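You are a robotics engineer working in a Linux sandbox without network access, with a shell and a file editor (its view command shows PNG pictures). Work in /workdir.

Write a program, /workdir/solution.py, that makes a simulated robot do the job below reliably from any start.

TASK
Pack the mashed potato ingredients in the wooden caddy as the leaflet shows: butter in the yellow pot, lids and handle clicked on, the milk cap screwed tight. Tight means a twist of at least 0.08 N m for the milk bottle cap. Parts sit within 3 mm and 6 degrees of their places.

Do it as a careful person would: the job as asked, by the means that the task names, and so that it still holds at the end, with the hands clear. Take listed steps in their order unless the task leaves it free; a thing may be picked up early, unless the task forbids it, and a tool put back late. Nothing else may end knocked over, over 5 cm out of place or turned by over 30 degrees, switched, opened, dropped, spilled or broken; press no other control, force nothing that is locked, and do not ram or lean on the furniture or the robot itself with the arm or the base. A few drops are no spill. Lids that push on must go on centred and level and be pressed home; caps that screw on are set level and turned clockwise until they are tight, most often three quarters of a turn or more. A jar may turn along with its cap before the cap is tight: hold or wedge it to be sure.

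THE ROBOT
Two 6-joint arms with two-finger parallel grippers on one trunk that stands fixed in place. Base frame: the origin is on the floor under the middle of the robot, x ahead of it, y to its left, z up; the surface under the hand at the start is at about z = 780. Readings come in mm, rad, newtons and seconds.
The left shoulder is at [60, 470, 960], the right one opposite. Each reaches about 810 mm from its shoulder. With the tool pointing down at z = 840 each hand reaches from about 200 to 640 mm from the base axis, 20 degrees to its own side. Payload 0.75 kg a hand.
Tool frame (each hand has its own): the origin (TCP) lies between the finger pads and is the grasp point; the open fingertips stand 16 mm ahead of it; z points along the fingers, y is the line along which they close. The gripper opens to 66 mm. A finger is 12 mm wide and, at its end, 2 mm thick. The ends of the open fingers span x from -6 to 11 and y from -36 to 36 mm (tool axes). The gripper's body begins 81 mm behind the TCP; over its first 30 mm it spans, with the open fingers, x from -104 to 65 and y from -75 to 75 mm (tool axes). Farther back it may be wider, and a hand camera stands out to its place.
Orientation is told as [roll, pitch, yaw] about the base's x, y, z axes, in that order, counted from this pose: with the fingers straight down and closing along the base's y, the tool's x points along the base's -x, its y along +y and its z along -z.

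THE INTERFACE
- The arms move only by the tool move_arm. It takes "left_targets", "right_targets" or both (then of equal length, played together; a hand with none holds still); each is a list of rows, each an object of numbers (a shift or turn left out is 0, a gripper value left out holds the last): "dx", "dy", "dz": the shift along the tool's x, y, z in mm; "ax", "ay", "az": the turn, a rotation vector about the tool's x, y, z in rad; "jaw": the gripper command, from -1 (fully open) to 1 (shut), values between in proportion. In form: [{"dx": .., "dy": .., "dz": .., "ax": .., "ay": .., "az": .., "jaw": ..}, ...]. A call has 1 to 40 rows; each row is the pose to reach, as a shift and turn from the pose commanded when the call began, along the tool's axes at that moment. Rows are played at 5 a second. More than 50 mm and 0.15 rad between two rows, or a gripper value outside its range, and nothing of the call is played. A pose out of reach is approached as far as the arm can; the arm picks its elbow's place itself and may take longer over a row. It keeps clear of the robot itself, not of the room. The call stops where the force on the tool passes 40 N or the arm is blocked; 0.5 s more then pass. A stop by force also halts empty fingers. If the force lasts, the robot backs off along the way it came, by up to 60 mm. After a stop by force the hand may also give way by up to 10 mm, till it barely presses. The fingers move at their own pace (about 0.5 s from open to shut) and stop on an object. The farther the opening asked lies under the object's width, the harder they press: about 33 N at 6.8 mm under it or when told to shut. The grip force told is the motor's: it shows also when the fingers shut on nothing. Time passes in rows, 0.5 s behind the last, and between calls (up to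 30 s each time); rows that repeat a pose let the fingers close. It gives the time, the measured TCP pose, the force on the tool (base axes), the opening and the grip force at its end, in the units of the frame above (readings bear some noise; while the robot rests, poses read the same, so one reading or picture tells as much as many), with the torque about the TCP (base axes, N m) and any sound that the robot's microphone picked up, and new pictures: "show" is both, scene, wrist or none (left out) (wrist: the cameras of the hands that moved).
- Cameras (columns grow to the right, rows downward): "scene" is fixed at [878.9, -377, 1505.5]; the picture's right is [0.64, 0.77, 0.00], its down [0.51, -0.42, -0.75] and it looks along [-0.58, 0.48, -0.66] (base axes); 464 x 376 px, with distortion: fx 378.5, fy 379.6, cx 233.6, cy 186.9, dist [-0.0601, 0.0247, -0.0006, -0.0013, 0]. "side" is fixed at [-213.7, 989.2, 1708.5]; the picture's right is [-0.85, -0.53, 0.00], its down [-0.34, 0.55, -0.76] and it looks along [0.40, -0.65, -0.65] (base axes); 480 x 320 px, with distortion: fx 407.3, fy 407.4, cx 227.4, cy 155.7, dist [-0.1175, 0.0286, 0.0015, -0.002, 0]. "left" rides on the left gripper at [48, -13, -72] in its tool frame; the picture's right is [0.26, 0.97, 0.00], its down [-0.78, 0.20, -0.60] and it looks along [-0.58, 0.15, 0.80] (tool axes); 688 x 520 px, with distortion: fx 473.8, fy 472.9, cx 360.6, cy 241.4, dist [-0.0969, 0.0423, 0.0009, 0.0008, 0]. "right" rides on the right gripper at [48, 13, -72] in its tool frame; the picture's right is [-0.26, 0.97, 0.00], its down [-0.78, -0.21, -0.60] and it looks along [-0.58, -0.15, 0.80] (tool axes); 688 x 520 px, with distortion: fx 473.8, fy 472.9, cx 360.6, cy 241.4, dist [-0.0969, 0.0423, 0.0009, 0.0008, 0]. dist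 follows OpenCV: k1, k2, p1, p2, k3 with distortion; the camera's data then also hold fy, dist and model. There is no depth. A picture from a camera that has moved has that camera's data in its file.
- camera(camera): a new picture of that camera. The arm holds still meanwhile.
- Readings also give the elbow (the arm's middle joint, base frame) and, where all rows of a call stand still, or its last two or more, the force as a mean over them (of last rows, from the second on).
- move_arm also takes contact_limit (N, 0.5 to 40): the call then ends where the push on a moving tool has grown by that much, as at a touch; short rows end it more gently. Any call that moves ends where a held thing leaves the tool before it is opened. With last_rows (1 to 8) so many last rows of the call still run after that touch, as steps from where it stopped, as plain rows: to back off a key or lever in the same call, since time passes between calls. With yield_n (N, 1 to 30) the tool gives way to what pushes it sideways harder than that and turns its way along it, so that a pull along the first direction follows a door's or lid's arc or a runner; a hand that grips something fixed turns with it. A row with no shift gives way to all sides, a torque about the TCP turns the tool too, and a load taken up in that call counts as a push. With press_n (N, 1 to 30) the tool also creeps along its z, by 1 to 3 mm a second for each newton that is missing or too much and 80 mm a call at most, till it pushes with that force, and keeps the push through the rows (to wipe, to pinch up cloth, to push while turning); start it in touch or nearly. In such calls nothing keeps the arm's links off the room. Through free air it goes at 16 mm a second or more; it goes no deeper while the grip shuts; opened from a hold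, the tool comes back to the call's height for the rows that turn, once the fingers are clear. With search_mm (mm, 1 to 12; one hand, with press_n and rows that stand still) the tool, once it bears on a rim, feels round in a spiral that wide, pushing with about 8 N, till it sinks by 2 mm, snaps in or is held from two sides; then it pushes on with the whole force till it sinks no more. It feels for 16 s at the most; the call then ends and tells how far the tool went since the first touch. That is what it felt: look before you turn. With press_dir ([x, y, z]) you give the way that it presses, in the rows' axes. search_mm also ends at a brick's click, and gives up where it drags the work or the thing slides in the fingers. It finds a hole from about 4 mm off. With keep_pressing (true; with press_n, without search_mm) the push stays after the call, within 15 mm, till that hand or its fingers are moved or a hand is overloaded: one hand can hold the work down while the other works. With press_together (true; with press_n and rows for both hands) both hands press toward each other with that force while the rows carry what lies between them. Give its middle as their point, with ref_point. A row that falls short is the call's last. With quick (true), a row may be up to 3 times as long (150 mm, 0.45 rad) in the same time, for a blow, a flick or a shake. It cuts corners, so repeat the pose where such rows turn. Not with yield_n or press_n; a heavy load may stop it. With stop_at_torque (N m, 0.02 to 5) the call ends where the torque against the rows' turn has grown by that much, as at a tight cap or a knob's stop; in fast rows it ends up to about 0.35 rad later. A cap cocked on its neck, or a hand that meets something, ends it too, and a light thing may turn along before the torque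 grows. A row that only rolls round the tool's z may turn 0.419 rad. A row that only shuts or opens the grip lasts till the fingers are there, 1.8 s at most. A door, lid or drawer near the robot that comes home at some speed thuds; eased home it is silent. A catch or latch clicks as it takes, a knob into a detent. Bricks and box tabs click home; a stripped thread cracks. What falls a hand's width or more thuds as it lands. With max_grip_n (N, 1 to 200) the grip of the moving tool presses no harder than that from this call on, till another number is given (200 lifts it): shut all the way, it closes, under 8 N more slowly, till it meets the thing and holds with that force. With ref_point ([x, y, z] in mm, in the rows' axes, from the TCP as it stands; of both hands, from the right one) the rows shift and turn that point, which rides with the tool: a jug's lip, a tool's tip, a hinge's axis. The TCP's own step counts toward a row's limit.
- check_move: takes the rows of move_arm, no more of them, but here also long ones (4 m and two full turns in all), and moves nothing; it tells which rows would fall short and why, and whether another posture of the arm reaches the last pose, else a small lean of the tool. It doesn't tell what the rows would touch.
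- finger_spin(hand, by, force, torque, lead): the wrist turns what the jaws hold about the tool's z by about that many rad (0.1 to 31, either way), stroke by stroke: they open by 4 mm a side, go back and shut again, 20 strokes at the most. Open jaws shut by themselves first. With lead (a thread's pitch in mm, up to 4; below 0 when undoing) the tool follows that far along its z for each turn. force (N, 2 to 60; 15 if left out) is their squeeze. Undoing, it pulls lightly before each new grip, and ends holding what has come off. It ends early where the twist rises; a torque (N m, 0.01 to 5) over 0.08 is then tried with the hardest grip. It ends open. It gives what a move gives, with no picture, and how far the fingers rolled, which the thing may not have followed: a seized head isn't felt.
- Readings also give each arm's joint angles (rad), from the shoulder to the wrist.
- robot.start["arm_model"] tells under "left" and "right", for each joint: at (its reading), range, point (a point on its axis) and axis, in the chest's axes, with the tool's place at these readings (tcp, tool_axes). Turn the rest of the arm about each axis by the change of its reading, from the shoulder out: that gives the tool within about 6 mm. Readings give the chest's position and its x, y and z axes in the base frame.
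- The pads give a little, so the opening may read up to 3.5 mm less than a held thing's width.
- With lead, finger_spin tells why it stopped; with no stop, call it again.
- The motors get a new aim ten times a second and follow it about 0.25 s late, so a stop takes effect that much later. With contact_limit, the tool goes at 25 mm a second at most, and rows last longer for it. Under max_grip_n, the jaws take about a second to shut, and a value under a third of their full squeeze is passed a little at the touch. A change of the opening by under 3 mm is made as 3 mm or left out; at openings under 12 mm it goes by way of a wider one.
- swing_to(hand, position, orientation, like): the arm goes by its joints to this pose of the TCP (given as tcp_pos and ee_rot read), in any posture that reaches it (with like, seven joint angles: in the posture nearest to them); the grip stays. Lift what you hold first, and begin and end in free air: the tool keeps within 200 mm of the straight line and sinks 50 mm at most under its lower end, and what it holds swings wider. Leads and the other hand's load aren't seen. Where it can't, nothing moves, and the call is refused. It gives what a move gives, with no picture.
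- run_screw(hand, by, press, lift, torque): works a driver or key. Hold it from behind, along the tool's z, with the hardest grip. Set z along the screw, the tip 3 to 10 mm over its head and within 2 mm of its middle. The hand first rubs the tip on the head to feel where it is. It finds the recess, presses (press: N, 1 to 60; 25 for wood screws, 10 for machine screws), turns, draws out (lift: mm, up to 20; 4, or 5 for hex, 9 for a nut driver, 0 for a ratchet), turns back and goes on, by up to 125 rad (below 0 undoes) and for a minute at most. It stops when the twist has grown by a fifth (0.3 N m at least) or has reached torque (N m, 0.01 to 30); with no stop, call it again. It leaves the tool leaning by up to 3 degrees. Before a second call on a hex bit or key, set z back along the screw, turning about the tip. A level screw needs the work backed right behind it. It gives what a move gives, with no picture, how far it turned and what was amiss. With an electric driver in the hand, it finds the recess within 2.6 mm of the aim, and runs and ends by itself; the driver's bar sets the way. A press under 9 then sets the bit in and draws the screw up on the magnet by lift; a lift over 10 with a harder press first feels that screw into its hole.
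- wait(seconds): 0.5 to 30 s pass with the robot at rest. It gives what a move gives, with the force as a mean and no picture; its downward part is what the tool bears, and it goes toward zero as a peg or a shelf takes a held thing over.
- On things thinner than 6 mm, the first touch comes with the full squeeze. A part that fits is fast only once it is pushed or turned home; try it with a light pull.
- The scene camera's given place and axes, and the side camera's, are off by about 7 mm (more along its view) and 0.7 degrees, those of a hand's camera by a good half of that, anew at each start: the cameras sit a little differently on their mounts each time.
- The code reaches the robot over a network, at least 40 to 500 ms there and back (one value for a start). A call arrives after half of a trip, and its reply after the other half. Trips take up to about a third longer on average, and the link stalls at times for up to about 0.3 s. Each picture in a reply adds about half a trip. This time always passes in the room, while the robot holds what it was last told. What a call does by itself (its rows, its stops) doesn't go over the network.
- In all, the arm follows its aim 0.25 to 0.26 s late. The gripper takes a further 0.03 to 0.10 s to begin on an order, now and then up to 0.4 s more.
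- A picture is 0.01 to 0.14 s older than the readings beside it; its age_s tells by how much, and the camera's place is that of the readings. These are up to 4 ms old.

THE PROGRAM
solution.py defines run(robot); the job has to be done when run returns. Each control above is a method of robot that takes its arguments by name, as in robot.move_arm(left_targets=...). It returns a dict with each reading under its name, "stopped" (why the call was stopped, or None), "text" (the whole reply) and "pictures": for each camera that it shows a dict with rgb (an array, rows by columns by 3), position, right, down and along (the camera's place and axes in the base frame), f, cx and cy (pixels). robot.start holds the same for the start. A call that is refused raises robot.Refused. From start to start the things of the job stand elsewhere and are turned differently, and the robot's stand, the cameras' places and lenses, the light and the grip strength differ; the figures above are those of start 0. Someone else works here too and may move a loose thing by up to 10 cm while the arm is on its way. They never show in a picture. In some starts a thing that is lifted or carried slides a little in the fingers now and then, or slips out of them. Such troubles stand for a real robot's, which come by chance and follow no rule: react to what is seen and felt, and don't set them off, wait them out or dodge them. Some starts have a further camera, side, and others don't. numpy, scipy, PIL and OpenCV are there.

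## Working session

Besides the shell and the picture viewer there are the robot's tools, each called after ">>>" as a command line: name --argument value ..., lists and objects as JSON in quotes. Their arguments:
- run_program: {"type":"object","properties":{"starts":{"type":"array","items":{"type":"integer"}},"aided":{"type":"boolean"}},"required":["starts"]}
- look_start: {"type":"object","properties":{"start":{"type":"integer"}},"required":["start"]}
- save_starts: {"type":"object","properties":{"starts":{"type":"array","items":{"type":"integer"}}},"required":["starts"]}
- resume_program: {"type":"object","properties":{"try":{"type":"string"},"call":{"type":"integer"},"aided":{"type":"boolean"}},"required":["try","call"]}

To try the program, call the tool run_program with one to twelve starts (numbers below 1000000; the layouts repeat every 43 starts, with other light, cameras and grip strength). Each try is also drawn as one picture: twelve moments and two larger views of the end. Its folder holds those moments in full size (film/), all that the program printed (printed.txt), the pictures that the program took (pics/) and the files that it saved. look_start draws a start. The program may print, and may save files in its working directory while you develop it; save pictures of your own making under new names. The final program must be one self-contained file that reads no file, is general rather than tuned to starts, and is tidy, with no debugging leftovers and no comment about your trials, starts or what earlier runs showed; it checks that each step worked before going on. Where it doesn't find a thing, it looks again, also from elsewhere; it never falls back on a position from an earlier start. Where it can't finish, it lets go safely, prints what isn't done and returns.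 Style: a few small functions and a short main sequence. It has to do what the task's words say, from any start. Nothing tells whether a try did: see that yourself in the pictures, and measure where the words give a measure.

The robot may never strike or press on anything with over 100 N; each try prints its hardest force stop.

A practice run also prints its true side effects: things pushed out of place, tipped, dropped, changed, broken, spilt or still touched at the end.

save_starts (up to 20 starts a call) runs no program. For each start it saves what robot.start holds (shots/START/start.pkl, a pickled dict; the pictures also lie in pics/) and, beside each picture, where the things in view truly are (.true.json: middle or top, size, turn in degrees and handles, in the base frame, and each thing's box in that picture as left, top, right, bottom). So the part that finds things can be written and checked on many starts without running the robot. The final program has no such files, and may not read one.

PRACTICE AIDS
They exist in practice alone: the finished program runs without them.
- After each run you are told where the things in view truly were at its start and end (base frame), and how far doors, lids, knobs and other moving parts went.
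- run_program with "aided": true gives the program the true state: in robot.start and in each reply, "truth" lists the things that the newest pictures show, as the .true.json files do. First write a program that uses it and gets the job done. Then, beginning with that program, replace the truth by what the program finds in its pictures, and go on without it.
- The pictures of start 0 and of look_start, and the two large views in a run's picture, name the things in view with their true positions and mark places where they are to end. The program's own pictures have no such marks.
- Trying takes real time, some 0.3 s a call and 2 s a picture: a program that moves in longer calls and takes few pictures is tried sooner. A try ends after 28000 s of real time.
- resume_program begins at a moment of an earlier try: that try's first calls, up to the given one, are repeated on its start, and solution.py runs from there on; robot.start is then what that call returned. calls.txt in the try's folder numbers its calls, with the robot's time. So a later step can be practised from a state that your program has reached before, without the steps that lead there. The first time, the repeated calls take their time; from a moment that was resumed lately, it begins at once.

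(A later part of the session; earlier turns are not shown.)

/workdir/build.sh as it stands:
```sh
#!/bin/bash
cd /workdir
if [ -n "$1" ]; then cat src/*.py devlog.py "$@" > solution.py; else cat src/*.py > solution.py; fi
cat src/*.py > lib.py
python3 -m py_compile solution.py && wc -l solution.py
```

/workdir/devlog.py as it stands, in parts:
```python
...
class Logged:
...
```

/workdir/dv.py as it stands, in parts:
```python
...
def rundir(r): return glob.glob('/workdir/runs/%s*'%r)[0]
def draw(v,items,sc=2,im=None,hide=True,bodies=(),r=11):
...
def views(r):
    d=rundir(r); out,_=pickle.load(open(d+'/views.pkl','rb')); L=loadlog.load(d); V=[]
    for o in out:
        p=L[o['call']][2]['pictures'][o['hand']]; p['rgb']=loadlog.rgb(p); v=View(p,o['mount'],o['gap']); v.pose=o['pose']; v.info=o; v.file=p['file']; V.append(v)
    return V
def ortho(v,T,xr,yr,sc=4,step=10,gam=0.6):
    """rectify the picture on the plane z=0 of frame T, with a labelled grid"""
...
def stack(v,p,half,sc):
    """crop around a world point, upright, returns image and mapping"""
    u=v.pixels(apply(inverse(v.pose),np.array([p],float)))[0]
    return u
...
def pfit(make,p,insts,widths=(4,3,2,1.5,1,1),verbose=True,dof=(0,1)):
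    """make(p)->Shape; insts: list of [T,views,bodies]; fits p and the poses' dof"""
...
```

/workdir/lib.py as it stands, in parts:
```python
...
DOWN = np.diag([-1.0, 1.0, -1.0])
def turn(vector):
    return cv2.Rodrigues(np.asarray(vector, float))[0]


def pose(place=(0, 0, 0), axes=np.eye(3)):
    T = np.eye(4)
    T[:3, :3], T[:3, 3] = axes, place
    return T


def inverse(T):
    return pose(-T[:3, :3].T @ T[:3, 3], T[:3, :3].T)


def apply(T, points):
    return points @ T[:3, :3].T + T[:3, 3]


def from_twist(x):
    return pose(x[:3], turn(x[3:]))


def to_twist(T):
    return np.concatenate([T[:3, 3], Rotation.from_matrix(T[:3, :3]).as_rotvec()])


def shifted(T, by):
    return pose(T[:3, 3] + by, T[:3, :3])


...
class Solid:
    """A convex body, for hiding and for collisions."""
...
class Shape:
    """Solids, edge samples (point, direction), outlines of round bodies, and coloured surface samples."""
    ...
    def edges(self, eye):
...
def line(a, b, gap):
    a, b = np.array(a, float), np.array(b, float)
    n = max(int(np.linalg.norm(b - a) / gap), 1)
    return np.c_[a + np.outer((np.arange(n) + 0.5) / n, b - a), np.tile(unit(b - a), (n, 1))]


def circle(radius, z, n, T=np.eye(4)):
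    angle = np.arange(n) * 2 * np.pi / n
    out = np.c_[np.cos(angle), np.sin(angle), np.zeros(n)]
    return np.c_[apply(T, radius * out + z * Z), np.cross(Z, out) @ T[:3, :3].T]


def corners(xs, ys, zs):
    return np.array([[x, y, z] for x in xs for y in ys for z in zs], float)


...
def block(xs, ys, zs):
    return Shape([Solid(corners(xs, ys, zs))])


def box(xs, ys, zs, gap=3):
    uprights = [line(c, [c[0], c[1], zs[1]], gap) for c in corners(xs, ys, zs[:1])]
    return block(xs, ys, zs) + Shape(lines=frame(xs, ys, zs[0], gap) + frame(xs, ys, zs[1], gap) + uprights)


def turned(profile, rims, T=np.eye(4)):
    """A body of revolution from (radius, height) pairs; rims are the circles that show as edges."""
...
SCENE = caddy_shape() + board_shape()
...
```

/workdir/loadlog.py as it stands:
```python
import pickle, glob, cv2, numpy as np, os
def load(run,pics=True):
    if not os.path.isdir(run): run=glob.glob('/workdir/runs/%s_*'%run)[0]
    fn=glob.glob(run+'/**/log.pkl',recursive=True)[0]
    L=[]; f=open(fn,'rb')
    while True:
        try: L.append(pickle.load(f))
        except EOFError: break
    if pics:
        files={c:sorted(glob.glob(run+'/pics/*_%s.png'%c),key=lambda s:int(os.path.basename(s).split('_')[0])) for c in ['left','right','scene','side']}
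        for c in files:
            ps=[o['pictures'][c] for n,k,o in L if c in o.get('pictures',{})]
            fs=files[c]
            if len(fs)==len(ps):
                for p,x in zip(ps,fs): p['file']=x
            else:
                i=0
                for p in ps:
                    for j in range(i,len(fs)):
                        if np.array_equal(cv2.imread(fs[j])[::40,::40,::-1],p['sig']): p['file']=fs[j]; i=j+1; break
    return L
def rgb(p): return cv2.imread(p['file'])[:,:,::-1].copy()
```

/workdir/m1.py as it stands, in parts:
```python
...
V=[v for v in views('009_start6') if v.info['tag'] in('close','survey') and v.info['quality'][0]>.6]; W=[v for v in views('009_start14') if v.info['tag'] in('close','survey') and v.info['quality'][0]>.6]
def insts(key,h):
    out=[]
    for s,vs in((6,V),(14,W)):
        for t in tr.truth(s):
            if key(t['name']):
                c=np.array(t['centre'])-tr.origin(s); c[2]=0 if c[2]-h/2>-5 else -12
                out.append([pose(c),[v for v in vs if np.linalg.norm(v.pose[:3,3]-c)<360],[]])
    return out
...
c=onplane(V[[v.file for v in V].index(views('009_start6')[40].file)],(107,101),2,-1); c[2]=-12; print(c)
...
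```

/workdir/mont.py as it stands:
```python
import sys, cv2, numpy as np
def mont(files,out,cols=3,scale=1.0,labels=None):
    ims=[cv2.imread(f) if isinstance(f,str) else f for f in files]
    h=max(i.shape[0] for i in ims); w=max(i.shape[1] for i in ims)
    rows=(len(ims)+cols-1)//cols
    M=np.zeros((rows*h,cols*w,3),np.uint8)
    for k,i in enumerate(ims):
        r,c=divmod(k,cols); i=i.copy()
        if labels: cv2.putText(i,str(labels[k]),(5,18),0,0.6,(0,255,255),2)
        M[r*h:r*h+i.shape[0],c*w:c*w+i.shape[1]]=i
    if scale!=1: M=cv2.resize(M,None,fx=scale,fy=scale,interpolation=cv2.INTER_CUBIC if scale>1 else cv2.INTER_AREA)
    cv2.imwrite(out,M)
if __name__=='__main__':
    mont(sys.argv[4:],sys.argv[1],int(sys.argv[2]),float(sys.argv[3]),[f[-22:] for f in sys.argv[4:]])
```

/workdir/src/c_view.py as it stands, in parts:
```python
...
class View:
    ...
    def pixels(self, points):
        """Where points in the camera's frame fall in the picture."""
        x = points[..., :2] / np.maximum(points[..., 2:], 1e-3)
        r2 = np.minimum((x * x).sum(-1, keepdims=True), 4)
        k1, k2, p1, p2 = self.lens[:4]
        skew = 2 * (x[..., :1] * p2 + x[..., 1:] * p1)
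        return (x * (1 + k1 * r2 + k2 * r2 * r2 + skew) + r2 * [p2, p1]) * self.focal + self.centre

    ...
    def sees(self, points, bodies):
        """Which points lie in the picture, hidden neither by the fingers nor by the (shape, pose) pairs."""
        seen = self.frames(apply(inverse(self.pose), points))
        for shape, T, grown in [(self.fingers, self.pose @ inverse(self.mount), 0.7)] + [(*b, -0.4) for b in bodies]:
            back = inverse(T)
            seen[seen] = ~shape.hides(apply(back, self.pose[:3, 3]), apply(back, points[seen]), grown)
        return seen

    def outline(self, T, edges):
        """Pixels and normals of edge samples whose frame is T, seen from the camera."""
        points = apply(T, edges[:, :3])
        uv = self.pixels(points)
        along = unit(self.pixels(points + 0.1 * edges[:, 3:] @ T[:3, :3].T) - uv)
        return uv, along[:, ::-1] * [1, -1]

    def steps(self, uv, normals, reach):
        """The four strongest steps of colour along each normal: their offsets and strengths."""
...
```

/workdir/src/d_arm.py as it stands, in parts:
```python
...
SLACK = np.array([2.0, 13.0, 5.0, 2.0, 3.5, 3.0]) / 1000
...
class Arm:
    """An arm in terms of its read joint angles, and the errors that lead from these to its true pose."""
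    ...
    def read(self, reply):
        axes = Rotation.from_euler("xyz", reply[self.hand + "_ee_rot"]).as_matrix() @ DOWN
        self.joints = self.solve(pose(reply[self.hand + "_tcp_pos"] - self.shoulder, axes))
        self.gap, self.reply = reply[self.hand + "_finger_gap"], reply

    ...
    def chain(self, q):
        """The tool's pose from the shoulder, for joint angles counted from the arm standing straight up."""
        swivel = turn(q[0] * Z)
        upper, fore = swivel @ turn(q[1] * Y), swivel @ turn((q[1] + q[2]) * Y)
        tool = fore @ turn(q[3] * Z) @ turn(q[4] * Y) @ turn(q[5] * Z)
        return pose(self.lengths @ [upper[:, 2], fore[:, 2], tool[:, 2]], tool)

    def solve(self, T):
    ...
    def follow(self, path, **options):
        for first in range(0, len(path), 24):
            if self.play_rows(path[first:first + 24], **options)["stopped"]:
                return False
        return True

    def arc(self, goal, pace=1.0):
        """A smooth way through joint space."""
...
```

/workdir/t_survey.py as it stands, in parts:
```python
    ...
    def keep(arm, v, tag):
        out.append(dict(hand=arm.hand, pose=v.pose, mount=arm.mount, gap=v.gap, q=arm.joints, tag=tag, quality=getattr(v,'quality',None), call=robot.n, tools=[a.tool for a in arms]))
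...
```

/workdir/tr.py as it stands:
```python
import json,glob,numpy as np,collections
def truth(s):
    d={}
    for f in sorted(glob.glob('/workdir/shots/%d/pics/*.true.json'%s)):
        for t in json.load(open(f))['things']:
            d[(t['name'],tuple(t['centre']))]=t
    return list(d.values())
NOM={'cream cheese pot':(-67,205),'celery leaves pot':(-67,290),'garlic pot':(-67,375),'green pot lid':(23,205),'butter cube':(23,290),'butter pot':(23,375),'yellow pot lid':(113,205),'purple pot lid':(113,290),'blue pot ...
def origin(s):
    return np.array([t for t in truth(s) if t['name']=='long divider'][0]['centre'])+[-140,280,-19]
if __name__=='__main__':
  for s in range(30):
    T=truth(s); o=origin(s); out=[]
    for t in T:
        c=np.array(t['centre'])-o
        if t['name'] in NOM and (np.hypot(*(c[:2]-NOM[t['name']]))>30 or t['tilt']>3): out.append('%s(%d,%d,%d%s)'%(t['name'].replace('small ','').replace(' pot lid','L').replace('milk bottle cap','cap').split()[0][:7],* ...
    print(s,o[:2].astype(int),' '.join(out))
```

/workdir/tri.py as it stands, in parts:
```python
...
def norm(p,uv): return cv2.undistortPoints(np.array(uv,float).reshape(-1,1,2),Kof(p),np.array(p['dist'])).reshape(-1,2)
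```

View /workdir/v/a.png

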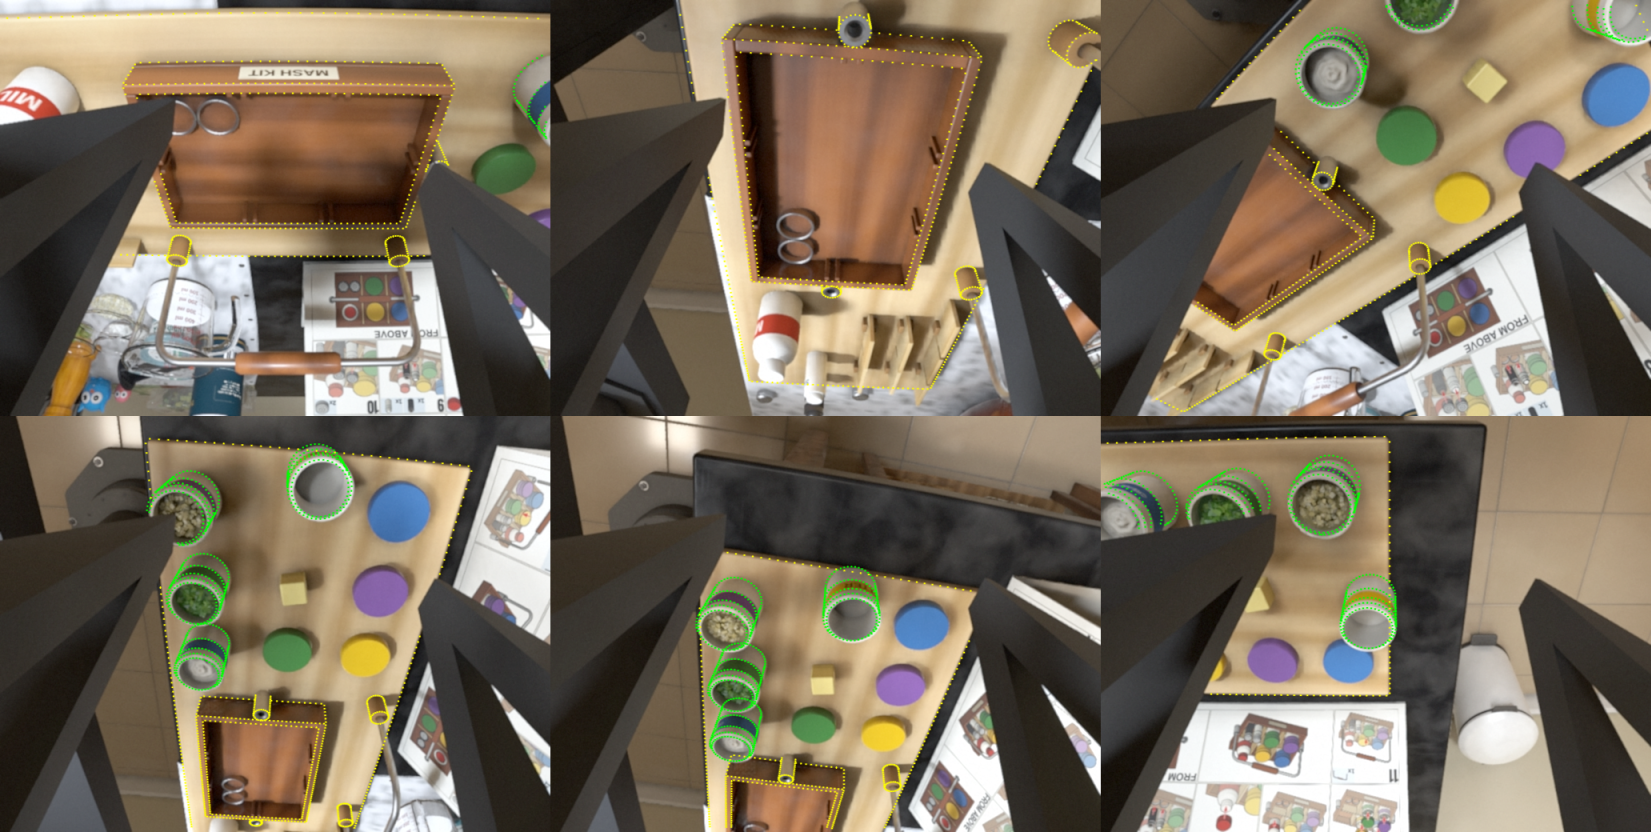

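```bash
cd /workdir && cat > m2.py <<'E'
exec(open('m1.py').read().split('ims=[]')[0])
def pot(p): 
    r=lambda z:p['r0']+(p['r']-p['r0'])*z/p['zc']
    return turned([(p['r0'],0),(p['r'],p['zc']),(p['rt'],p['h'])],[(p['r0'],p['z0']),(r(p['b0']),p['b0']),(r(p['b1']),p['b1']),(p['r'],p['zc']),(p['ri'],p['h'])])
def div(L): return lambda p: box((-p['t'],p['t']),(-p['L'],p['L']),(0,p['h']),5)
for f,p,I in [(pot,dict(r0=24,r=25,zc=53,rt=23.3,h=56.3,z0=.3,b0=27.6,b1=44.1,ri=21.7),insts(lambda n:n.endswith('pot'),56)),(lid,dict(r=27.8,rt=27.8,h=11.2,z0=0),insts(lambda n:'lid' in n,13)),
  (milk,dict(r=24,r1=22,r2=17,rn=13.5,h=91,z0=1,b0=32,b1=55),insts(lambda n:'small' in n,91)),(shaker,dict(r=14,zs=55,rn=11.5,zc=61.5,rt=10.5,h=63,z0=0.5),insts(lambda n:'shaker' in n,63)),
  (div(0),dict(t=2.5,L=108,h=38),insts(lambda n:'long' in n,38)),(div(0),dict(t=2.5,L=71,h=38),insts(lambda n:'short' in n,38))]:
    I0=[T[:3,3].copy() for T,_,_ in I]
    p=pfit(f,p,I,widths=(6,5,4,3,2,1.5,1,1)); print('   ',np.array([T[:2,3]-c[:2] for (T,_,_),c in zip(I,I0)]).round(1).tolist())
def handle(p):
    S=Shape(); A=pose([0,0,p['z']],turn(-np.pi/2*X))
    S+=turned([(p['rg'],-p['lg']),(p['rg'],p['lg'])],[(p['rg'],-p['lg']),(p['rg'],p['lg'])],A)
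    for s in(1,-1):
        S+=turned([(p['r'],30),(p['r'],112)],[],pose([0,s*p['y'],0]))
        S+=turned([(p['r'],min(s*52,s*108)),(p['r'],max(s*52,s*108))],[],A)
    return S
I=[[pose([144.5,0,0]),V,[]],[pose([144.5,0,0]),W,[]]]
p=pfit(handle,dict(z=136,rg=9.5,lg=48,r=4,y=125),I,widths=(6,5,4,3,2,1.5,1,1),dof=(0,1,4)); print([to_twist(T) for T,_,_ in I])
YZ=lambda x:pose([x,0,0],np.array([Y,Z,X]).T)
cv2.imwrite('v/b.png',ortho(V[0],YZ(144.5),(-150,150),(-10,160),5,10,.9))
E
python3 m2.py | sed 's/np.float64//g'
```

```text
r0=23.4(0.0) r=24.5(0.0) zc=52.2(0.1) rt=21.5(0.3) h=56.5(0.1) z0=-1.7(0.1) b0=26.3(0.1) b1=43.4(0.1) ri=21.7(0.0) q=0.45
    [[1.6, -0.4], [1.5, -0.9], [1.7, -0.7], [1.8, -0.4], [1.0, -0.4], [1.4, -0.6], [1.5, -0.5], [1.8, 0.1]]
r=27.5(0.0) rt=28.0(0.0) h=10.8(0.1) z0=-0.5(0.1) q=0.65
    [[2.2, -1.3], [2.1, -0.6], [2.2, -1.0], [2.3, -0.9], [2.0, -0.7], [1.8, -0.5], [2.0, -0.2], [2.0, -0.6]]
r=24.1(0.0) r1=21.6(0.2) r2=19.6(0.3) rn=12.8(0.1) h=90.3(0.1) z0=1.8(0.1) b0=32.2(0.1) b1=55.0(0.1) q=0.75
    [[2.2, 0.4], [2.1, 0.3]]
r=14.0(0.0) zs=55.4(0.1) rn=13.8(0.1) zc=60.4(4.5) rt=9.8(0.1) h=62.2(0.1) z0=0.4(0.1) q=0.69
    [[2.4, 0.8], [2.3, 0.6], [2.3, 0.4], [1.8, -0.3]]
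t=2.7(0.0) L=107.5(4.5) h=36.9(0.1) q=0.68
    [[2.9, 0.8], [2.8, 0.5]]
t=2.6(0.0) L=70.6(0.0) h=37.0(0.0) q=0.65
    [[2.6, 0.8], [2.6, 0.7], [2.6, 0.2], [2.4, 0.3]]
z=137.3(0.0) rg=8.7(0.0) lg=48.0(4.5) r=3.8(0.0) y=125.3(0.0) q=0.56
[array([144.35,  -0.05,  -0.  ,   0.  ,   0.01,   0.  ]), array([144.08,  -0.11,  -0.  ,   0.  ,   0.01,   0.  ])]
```

View /workdir/v/b.png

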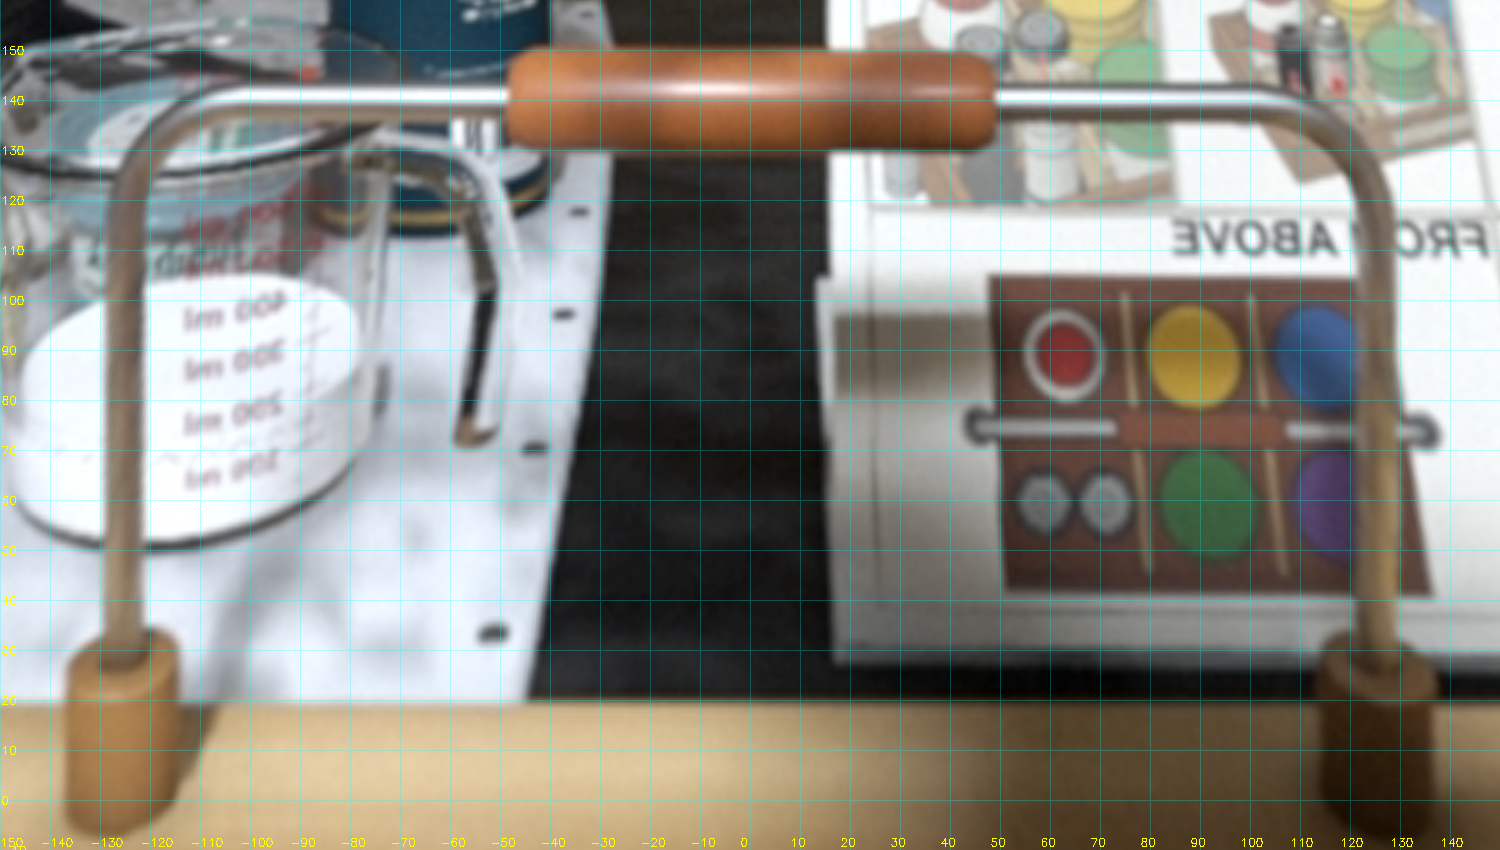

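```bash
cd /workdir && sed -i 's/\[-140,280,-19\]/[-142,280,-19]/' tr.py && cat > m3.py <<'E'
from dv import *
import tr, sys
def scene(p):
    outer,inner=((-p['ox'],p['ox']),(-p['oy'],p['oy'])),((-p['ix'],p['ix']),(-p['iy'],p['iy']))
    def fr(xs,ys,z,n):
        r=corners(xs,ys,[z])[[0,1,3,2]]; return [line(a,b,np.linalg.norm(b-a)/(n+.5)) for a,b in zip(r,np.roll(r,1,0))]
    S=Shape(lines=fr(*outer,p['zt'],36)+fr(*inner,p['zi'],30)+fr((-p['bx'],p['bx']),(-p['by'],p['by']),p['zb'],26)+fr((p['x0'],p['x1']),(-p['y1'],p['y1']),p['z1'],70))
    for s in(1,-1):
        S.lines+=[circle(p['sr'],p['sz'],22,pose([0,s*p['sy'],0])),circle(p['hr'],p['hz'],12,pose([0,s*p['sy'],0])),circle(p['pr'],p['pz'],24,pose([p['px'],s*p['sy'],0])),circle(p['pr'],p['pb'],24,pose([p['px'],s*p['sy'],0]))]
    for y in(p['ry0'],p['ry1']): S.lines+=[circle(p['rr'],p['rz'],24,pose([p['rx'],y,0]))]
    S.solids=SCENE.solids
    return S
def cyl(r0,r1,z0,z1,rims,n):
    S=Shape(lines=[circle(r,z,n) for r,z in rims])
    return S
def parts(p):
    r=lambda z:p['p_r0']+(p['p_r']-p['p_r0'])*z/52
    mk=lambda prof,rims,n:Shape(solids=turned(prof,[]).solids,lines=[circle(a,b,n) for a,b in rims])
    return dict(pot=mk([(23,0),(24.6,53),(23,56)],[(p['p_r0'],0.5),(r(p['p_b0']),p['p_b0']),(r(p['p_b1']),p['p_b1']),(p['p_r'],p['p_zc']),(p['p_ri'],p['p_h'])],44),
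      lid=mk([(27.3,0),(27.3,11.5)],[(p['l_r0'],0),(p['l_r'],p['l_h'])],50), cap=mk([(16.8,0),(16.8,13.5)],[(p['c_r0'],0),(p['c_r'],p['c_h'])],34),
      bottle=mk([(23.8,2),(23.8,60),(21.6,67),(13,75),(12.7,90.5)],[(p['m_r'],p['m_z0']),(p['m_r'],p['m_b0']),(p['m_r'],p['m_b1']),(p['m_rn'],p['m_h'])],40),
      shaker=mk([(13.8,1),(13.8,55.5),(11.5,55.5),(10,62)],[(p['s_r'],p['s_z0']),(p['s_r'],p['s_zs']),(p['s_rt'],p['s_h'])],30))
p=dict(ox=79,oy=116,ix=71.2,iy=108.4,zt=33.7,zi=33.7,bx=79,by=116,zb=.7,x0=-115,x1=174,y1=420,z1=.5,sr=9.5,sz=34,sy=125.2,hr=4.4,hz=32,pr=11,pz=28,pb=.5,px=144.5,rr=16,rz=16,rx=-37,ry0=-57,ry1=-91,
 p_r0=23.2,p_r=24.7,p_b0=27.5,p_b1=44.3,p_zc=53,p_ri=21.7,p_h=56.5,l_r0=27.8,l_r=27.8,l_h=12,c_r0=17.3,c_r=17.3,c_h=14,m_r=24,m_z0=2.4,m_b0=33,m_b1=55.7,m_rn=12.9,m_h=91,s_r=14,s_z0=1,s_zs=56,s_rt=10,s_h=63)
keys=list(p); data=[]
for s in(6,14):
    P=[]
    for t in tr.truth(s):
        k=t['name'].split()[-1]
        if k in('pot','lid','cap','bottle','shaker'):
            c=np.array(t['centre'])-tr.origin(s); c[2]=t['foot_top_z'][0]-792; P.append((k,pose(c)))
    occ=[(block((x-3,x+3),(-280-l,-280+l),(0,38)),np.eye(4)) for x,l in((142,108),(97,71),(52,71))]
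    for v in views('009_start%d'%s):
        if v.info['tag'] in('close','survey','first'): v.pose=pose([0,0,.7])@v.pose; data.append((v,P,occ))
n=len(keys)
def alledges(p,P):
    sh=parts(p); out=[scene(p).edges(Z)]
    for k,T in P:
        E=sh[k].edges(Z); out.append(np.c_[apply(T,E[:,:3]),E[:,3:]])
    return np.vstack(out)
for w in(4,3,2,1.5,1,1,.8,.8):
    H=np.eye(n)*.5; g=np.zeros(n); keep=[]; ms=[]; cache={}
    for v,P,occ in data:
        if id(P) not in cache:
            E=alledges(p,P); cache[id(P)]=E,np.array([(alledges({**p,k:p[k]+.01},P)-E)[:,:3]*100 for k in keys]),[(parts(p)[k],T) for k,T in P]
        E,dE,B=cache[id(P)]
        seen=v.sees(E[:,:3],[(Shape([Solid(s.corners) for s in SCENE.solids]),pose([0,0,-.8]))]+B+occ)&(np.linalg.norm(E[:,:3]-v.pose[:3,3],axis=1)<520)
        own=inverse(v.pose); uv,nr=v.outline(own,E[seen]); off,st=v.steps(uv,nr,int(2+1.8*w))
        mer=np.minimum(st/.1,1)**2*np.exp(-.5*(off/w)**2); k=np.arange(len(uv)),mer.argmax(1); r=off[k]; m=mer[k]; ms.append(m.mean())
        G=np.stack([((v.pixels(apply(own,E[seen,:3]+.01*a))-uv)*nr).sum(1)*100 for a in np.eye(3)],1)
        Jp=np.einsum('kij,ij->ik',dE[:,seen],G); Jv=np.c_[G,np.cross(E[seen,:3],G)]; wt=m/(w*w+2*r*r)
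        A=(Jv.T*wt)@Jv+np.diag([.05]*3+[500]*3); Bm=(Jv.T*wt)@Jp; bv=(Jv.T*wt)@r; Ai=np.linalg.inv(A)
        H+=(Jp.T*wt)@Jp-Bm.T@Ai@Bm; g+=(Jp.T*wt)@r-Bm.T@Ai@bv; keep.append((Ai,Bm,bv))
    x=np.linalg.solve(H,g)
    for j,k in enumerate(keys): p[k]+=x[j]
    for (v,_,_),(Ai,Bm,bv) in zip(data,keep): v.pose=inverse(from_twist(Ai@(bv-Bm@x)))@v.pose
    print(w,np.mean(ms).round(3),end='; ',flush=True)
print(); print(' '.join('%s=%.1f'%(k,p[k]) for k in keys))
pickle.dump({v.file:v.pose for v,_,_ in data},open('ba009.pkl','wb'))
E
time python3 m3.py
```

```text
4 0.925; 3 0.926; 2 0.897; 1.5 0.869; 1 0.807; 1 0.809; 0.8 0.766; 0.8 0.765; 
ox=79.2 oy=116.3 ix=71.3 iy=108.4 zt=32.8 zi=32.8 bx=79.3 by=116.4 zb=0.4 x0=-115.2 x1=175.2 y1=420.0 z1=-1.9 sr=9.6 sz=33.2 sy=125.4 hr=4.4 hz=32.0 pr=10.9 pz=26.9 pb=0.3 px=144.9 rr=15.9 rz=15.0 rx=-36.5 ry0=-57.0 ry1=-91.3 p_r0=24.8 p_r=25.1 p_b0=28.1 p_b1=44.6 p_zc=54.1 p_ri=21.6 p_h=55.6 l_r0=27.9 l_r=27.8 l_h=11.0 c_r0=17.0 c_r=17.4 c_h=13.7 m_r=24.2 m_z0=2.1 m_b0=32.7 m_b1=55.4 m_rn=12.7 m_h=90.9 s_r=14.0 s_z0=1.1 s_zs=56.3 s_rt=9.6 s_h=63.2
real	0m18.972s
user	0m29.603s
sys	0m0.621s
```

```bash
cd /workdir
cat > t_trim.py <<'E'


def run(robot):
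    import pickle
    np.set_printoptions(suppress=True, precision=2)
    robot = Logged(robot)
    arms = [Arm(robot, h) for h in ('left', 'right')]
    for arm in arms: arm.follow(arm.arc(arm.solve(pose([240, -arm.side * 100, 130], DOWN))))
    arm = arms[1]; rng = np.random.default_rng(1); rec = []
    aim = arm.joints + arm.play * SLACK
    def send(Q, tag, goal, **kw):
        nonlocal aim
        back = inverse(arm.chain(aim))
        rows = [dict(zip(("dx", "dy", "dz", "ax", "ay", "az"), map(float, to_twist(back @ arm.chain(q))))) for q in Q]
        q0, a0 = arm.joints, aim
        arm.read(robot.move_arm(right_targets=rows, **kw)); aim = Q[-1]
        rec.append((tag, goal, a0, aim, q0, arm.joints, arm.reply['time']))
    for trial in range(22):
        r, a = rng.uniform(380, 570), rng.uniform(0.3, 1.1)
        T = pose([r * np.cos(a), r * np.sin(a), -10], turn(rng.uniform(-.3, 1.5) * Z) @ DOWN)
        q = arm.solve(shifted(T, 40 * Z)); P = arm.arc(q)
        d = np.sign(q - arm.joints) * SLACK; lag = aim - arm.joints
        for i in range(0, len(P), 30): send([p + lag + (d - lag) * min(1, (i + k + 1) / 3) for k, p in enumerate(P[i:i + 30])], 'arc', q)
        lag = d
        for h in (25, 14, 6, 0, 0, 0, 0, 0, 0, 0, 0, 0):
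            q = arm.solve(shifted(T, h * Z)); e = q - arm.joints
            want = np.where(np.abs(e) > 0.0005, np.sign(e) * np.maximum(SLACK, np.sign(e) * lag), lag)
            q0, a0 = arm.joints, aim
            goal = aim + e * (np.abs(e) > 0.0005) + want - lag
            send([aim + e * 0.5 + want - lag, goal] if h else [goal], h, q)
            lag = np.clip(lag + (aim - a0) - (arm.joints - q0), -1.6 * SLACK, 1.6 * SLACK)
        if trial % 4 == 0:
            q0 = arm.joints; arm.read(robot.wait(seconds=5)); rec.append(('wait', q, aim, aim, q0, arm.joints, arm.reply['time']))
    pickle.dump(rec, open('rec.pkl', 'wb'))
E
./build.sh t_trim.py
```

```text
589 solution.py
```

>>> run_program --starts '[6]' --aided true

```text
start 6: the program ran to its end; ended at 415 s after 294 calls; force stops 0; side effects: none; picture: runs/010_start6/film.png
truly, at the start (base frame, mm): long divider middle [560.0, -330.0, 811.0], turned -90.0 degrees; short divider middle [515.0, -330.0, 811.0], turned -90.0 degrees; short divider middle [470.0, -330.0, 811.0], turned -90.0 degrees; garlic pot middle [344.0, 320.0, 820.0], turned -33.0 degrees; celery leaves pot middle [353.0, 240.0, 820.0], turned -90.0 degrees; cream cheese pot middle [353.0, 155.0, 820.0], turned -90.0 degrees; butter pot middle [455.0, 351.0, 820.0], turned 156.0 degrees; butter cube middle [443.0, 240.0, 804.0], turned -78.0 degrees; small milk bottle middle [363.0, -245.0, 837.0], turned -90.0 degrees; salt shaker middle [408.0, -370.0, 823.0], turned -90.0 degrees; pepper shaker middle [408.0, -432.0, 823.0], turned -90.0 degrees; purple pot lid middle [533.0, 240.0, 798.0], turned -90.0 degrees; green pot lid middle [443.0, 155.0, 798.0], turned -90.0 degrees; blue pot lid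 middle [533.0, 325.0, 798.0], turned -90.0 degrees; yellow pot lid middle [533.0, 155.0, 798.0], turned -90.0 degrees; milk bottle cap middle [348.0, -315.0, 799.0], turned -90.0 degrees
truly, at the end (base frame, mm): long divider middle [560.0, -330.0, 811.0], turned -90.0 degrees; short divider middle [515.0, -330.0, 811.0], turned -90.0 degrees; short divider middle [470.0, -330.0, 811.0], turned -90.0 degrees; garlic pot middle [344.0, 320.0, 820.0], turned -33.0 degrees; celery leaves pot middle [353.0, 240.0, 820.0], turned -90.0 degrees; cream cheese pot middle [353.0, 155.0, 820.0], turned -90.0 degrees; butter pot middle [455.0, 351.0, 820.0], turned 156.0 degrees; butter cube middle [443.0, 240.0, 804.0], turned -78.0 degrees; small milk bottle middle [363.0, -245.0, 837.0], turned -90.0 degrees; salt shaker middle [408.0, -370.0, 823.0], turned -90.0 degrees; pepper shaker middle [408.0, -432.0, 823.0], turned -90.0 degrees; purple pot lid middle [533.0, 240.0, 798.0], turned -90.0 degrees; green pot lid middle [443.0, 155.0, 798.0], turned -90.0 degrees; blue pot lid middle [533.0, 325.0, 798.0], turned -90.0 degrees; yellow pot lid middle [533.0, 155.0, 798.0], turned -90.0 degrees; milk bottle cap middle [348.0, -315.0, 799.0], turned -90.0 degrees
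```

```bash
cd /workdir && cat > an3.py <<'E'
from dv import *
import sys
R=pickle.load(open(rundir(sys.argv[1])+'/rec.pkl','rb'))
class A(Arm):
    def __init__(s): s.lengths=np.array([305.9,300,199.7])
a=A(); np.set_printoptions(precision=1)
rows=[];cur=[]
for i,(tag,goal,a0,a1,q0,q1,t) in enumerate(R):
    e=(a.chain(q1)[:3,3]-a.chain(goal)[:3,3])
    if tag=='arc':
        if cur: rows.append(cur)
        cur=[]
    elif tag=='wait': print('wait',(q1-q0)*1000)
    else: cur.append(np.hypot(*e[:2]))
    if 13<i<40: print(tag,'cmd',(a1-a0)*1000,'moved',(q1-q0)*1000,'lag',(a1-q1)*1000,'err',(q1-goal)*1000,e)
rows=np.array(rows); print(np.median(rows,0),rows.max(0),(rows<.5).mean(0)*10,sep='\n'); print(np.minimum.accumulate(rows[:,3:],1).max(0))
E
python3 an3.py 010
```

```text
wait [ 0.2 -1.8  1.2 -0.9  0.1  0.4]
arc cmd [ -510.    544.3 -1051.1   -15.8   543.8 -1008.7] moved [ -510.8   495.2 -1006.1    -9.4   525.1 -1007.9] lag [ -2.3  26.2 -49.3   7.4  22.7 -10.2] err [  0.3 -13.2  44.3  -9.4 -19.2   7.2] [ 0.  -1.9 -5.1]
25 cmd [   0.   -94.   176.5   13.4 -117.4   -7.2] moved [ -2.6 -33.8 130.8  10.4 -97.  -13.2] lag [  0.3 -33.9  -3.7  10.4   2.3  -4.1] err [ -2.3  34.2 -35.6   1.   13.4  -6.1] [ 2.6  0.3 -8.8]
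14 cmd [  3.7 -56.6 115.6  -4.  -71.    6.1] moved [  0.7 -54.7 110.8  -0.8 -66.1   0.5] lag [  3.3 -35.8   1.1   7.2  -2.7   1.5] err [-1.6  1.8 -4.8  0.2  5.  -5.6] [ 0.2 -0.9  0.4]
6 cmd [  1.6 -12.3  51.5   0.  -41.2   5.6] moved [  3.2  -6.4  32.7  -0.3 -30.3   3.1] lag [  1.7 -41.6  19.9   7.6 -13.6   4. ] err [  1.6   5.9 -18.8  -0.2  10.9  -2.5] [0.2 1.1 2.3]
0 cmd [ -5.2 -11.5  49.6   0.  -36.1   2.5] moved [ -4.7 -13.1  58.2   4.2 -43.5   0.8] lag [  1.2 -40.1  11.3   3.4  -6.2   5.7] err [-3.1 -1.6  8.6  4.  -7.4 -1.7] [ 0.5 -0.8 -1.7]
0 cmd [  4.   33.8 -13.   -4.    9.1   1.7] moved [ 2.1 -1.2 -6.4 -6.2  6.2  3.5] lag [ 3.1 -5.   4.7  5.6 -3.3  3.9] err [-1.  -2.8  2.2 -2.2 -1.2  1.8] [ 0.4 -0.9  0.9]
0 cmd [ 1.   2.8 -2.2  5.2  1.2 -7.8] moved [-0.5  1.  -8.6  5.9  6.1 -4.8] lag [ 4.5 -3.3 11.1  4.8 -8.1  0.9] err [-1.4 -1.8 -6.4  3.8  4.8 -3. ] [0.1 0.  2.9]
0 cmd [ 1.4  1.8 12.2 -4.  -8.2  6. ] moved [  2.    4.3  19.4  -5.4 -16.2   1.4] lag [ 3.9 -5.9  3.9  6.3 -0.2  5.4] err [  0.6   2.6  12.9  -1.7 -11.4  -1.6] [ 0.   0.  -5.3]
0 cmd [ -5.2 -30.5 -12.9   4.   11.4   1.6] moved [ -0.7  -3.5 -10.8   2.   14.1   2.5] lag [ -0.6 -32.9   1.8   8.2  -3.    4.5] err [-0.1 -1.   2.2  0.4  2.8  0.9] [-0.8 -0.5 -0.1]
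0 cmd [ 0.  26.  -2.2  0.  -9.1 -7.6] moved [-2.  -0.3 -3.2  1.2 -5.7  0.1] lag [ 1.4 -6.6  2.8  7.  -6.4 -3.1] err [-2.2 -1.2 -1.   1.6 -2.9  1. ] [ 1.1 -0.4  1. ]
0 cmd [ 4.   1.2 13.  -4.   7.  -1. ] moved [ 0.8  0.6  7.  -3.6 -2.2 -4.5] lag [ 4.6 -5.9  8.8  6.6  2.9  0.5] err [-1.4 -0.7  6.  -2.  -5.1 -3.6] [ 0.6 -1.  -1.4]
0 cmd [  1.4   0.7 -10.    4.    5.1   7. ] moved [ 0.7  0.9 -1.   4.6  6.7  0.2] lag [ 5.3 -6.1 -0.2  6.   1.3  7.2] err [-0.6  0.2  5.   2.6  1.6 -3.4] [-1.1 -0.5 -1.6]
0 cmd [ 0.6  0.  -5.  -4.  -9.1  3.4] moved [-0.5 -0.6 -8.3  1.  -3.3  7.6] lag [ 6.4 -5.5  3.1  1.1 -4.6  3. ] err [-1.1 -0.4 -3.3  3.5 -1.7  4.2] [0.7 0.5 1.2]
arc cmd [  74.6 -133.4  103.7   -6.6   37.5 -159.6] moved [  76.9 -103.3  103.   -13.    28.1 -151.7] lag [  4.1 -35.6   3.8   7.4   4.8  -4.9] err [-2.1 22.6  1.2 -9.4 -1.3  1.9] [  2.2  -2.1 -12.5]
25 cmd [  2.1 -32.1  66.2  13.4 -63.6  -1.9] moved [  6.1 -28.9  62.8   5.3 -54.6  -6. ] lag [  0.1 -38.8   7.2  15.6  -4.1  -0.9] err [ 4.   3.2 -3.4 -4.1  2.  -4.1] [-0.6  1.2 -0.7]
14 cmd [ -4.   -6.7  46.4   4.1 -41.4   6. ] moved [ -0.6  -7.3  44.9   7.1 -39.1   5.8] lag [ -3.2 -38.1   8.7  12.6  -6.4  -0.6] err [ 3.3 -0.7 -1.5  3.   2.3  1.7] [-1.6  1.8  0.8]
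6 cmd [ -3.3   0.   29.9  -5.2 -29.8  -6. ] moved [ -4.   -7.7  35.8   0.4 -35.1  -2.1] lag [ -2.6 -30.4   2.8   6.9  -1.1  -4.6] err [-0.7 -7.4  5.9  3.4 -5.3 -0.4] [-0.3  0.2  2.2]
0 cmd [  5.2  28.3  17.   -3.4 -17.9   0. ] moved [  2.    0.3  19.8  -1.7 -24.2  -2.1] lag [ 0.7 -2.5 -0.   5.2  5.2 -2.5] err [ 1.3 -7.1  5.7  1.7 -9.5 -2.5] [0.  1.3 2.1]
0 cmd [ -4.    7.1 -10.   -1.7   9.5   6. ] moved [-2.1  0.2 -0.5 -3.6  9.   2.9] lag [-1.2  4.4 -9.6  7.1  5.7  0.6] err [-0.8 -6.9  5.3 -1.9 -0.5  0.5] [-0.3 -1.2  2.1]
0 cmd [ 4.   6.9 -5.3  5.2  0.5  0. ] moved [ 0.6  0.4 -3.5  2.2  0.1  2.6] lag [  2.2  10.8 -11.4  10.1   6.1  -2. ] err [-0.2 -6.4  1.8  0.3 -0.4  3.1] [-0.2 -0.2  2.9]
0 cmd [ 0.   6.4 -1.8  0.   0.  -6. ] moved [ 1.3  7.7 -1.4 -0.3 -1.3 -1.7] lag [  0.9   9.5 -11.8  10.4   7.4  -6.3] err [ 1.1  1.3  0.4  0.  -1.7  1.4] [-0.2  0.6 -0.8]
0 cmd [ -4.  -33.8   0.    0.    1.7  -1.4] moved [-0.4  0.8 -6.7  2.1  4.1 -2.4] lag [ -2.8 -25.1  -5.1   8.3   5.   -5.3] err [ 0.7  2.  -6.3  2.1  2.4 -1. ] [0.1 1.1 0.8]
0 cmd [-0.7 -2.  12.6 -4.  -9.1  7.4] moved [-2.5  1.7  5.3 -0.3 -3.  -1.5] lag [ -1.1 -28.7   2.2   4.6  -1.1   3.5] err [-1.7  3.7 -0.9  1.9 -0.6 -2.5] [ 0.5 -0.3 -1.7]
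0 cmd [ 4.7 -3.7  0.9 -1.9  7.   2.5] moved [ 0.1 -1.5  3.  -0.6  8.4  6.1] lag [  3.6 -31.    0.1   3.3  -2.5  -0.1] err [-1.6  2.2  2.1  1.3  7.8  3.6] [-1.3 -1.7 -1.8]
0 cmd [  1.6  -2.2 -10.9  -1.3  -7.8  -7.8] moved [  3.5  -1.3   1.7  -3.2 -13.6  -1.5] lag [  1.7 -31.9 -12.5   5.2   3.2  -6.4] err [ 1.9  0.9  3.7 -1.9 -5.7  2.2] [-0.1  0.7 -1.6]
0 cmd [-5.2 -0.9 -3.7  5.2  7.8 -2.2] moved [-0.6  0.6 -7.4  0.1  4.8 -2.6] lag [ -2.9 -33.4  -8.8  10.3   6.2  -6. ] err [ 1.3  1.5 -3.7 -1.8 -0.9 -0.4] [0.5 0.8 0.3]
wait [ 1.6 -2.  -4.8  1.5 -0.8  1.2]
wait [ 0.3 -8.7  7.1  5.4 -6.7  7. ]
wait [ 1.1 -2.2  1.5 -2.1  1.   1.8]
wait [-0.   1.4 -2.7  0.   1.3 -0. ]
wait [ 0.5  0.6 -2.3 -0.5 -3.3 -0.4]
[1.3 1.  0.5 0.7 0.9 0.6 0.7 0.9 1.  0.7 0.7 0.8]
[2.6 4.1 1.5 1.3 2.1 1.8 2.7 2.1 1.9 3.2 1.9 1.5]
[0.  2.9 4.3 3.8 2.9 3.3 2.4 2.4 2.9 2.9 2.9 2.9]
[1.3 1.2 1.1 1.  0.6 0.6 0.6 0.6 0.6]
```

```bash
cd /workdir && python3 - <<'E'
from dv import *
V=views('009_start6'); W=views('009_start14')
# height layers for clutter: draw a wire model over several views
def wire(prof,c): return turned(prof,prof,pose(c))
C=[(wire([(45,0),(55,130)],(240,-75,-12)),np.eye(4),(0,255,0)),(box((185,400),(-420,-140),(-12,50),8),np.eye(4),(0,255,255)),(Shape(lines=[line((190,y,-12),(330,y,200),6) for y in(20,250,480)]+[line((190,20,-12),(190,480,-12),6)]),np.eye(4),(255,0,255))]
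sel=[V[2],V[8],V[-3],V[39],V[41],W[45],V[24],V[25],W[30]]
mont([draw(v,C,1,hide=False,r=14) for v in sel],'v/a.png',3,.8)
E
```

```text
(no output)
```

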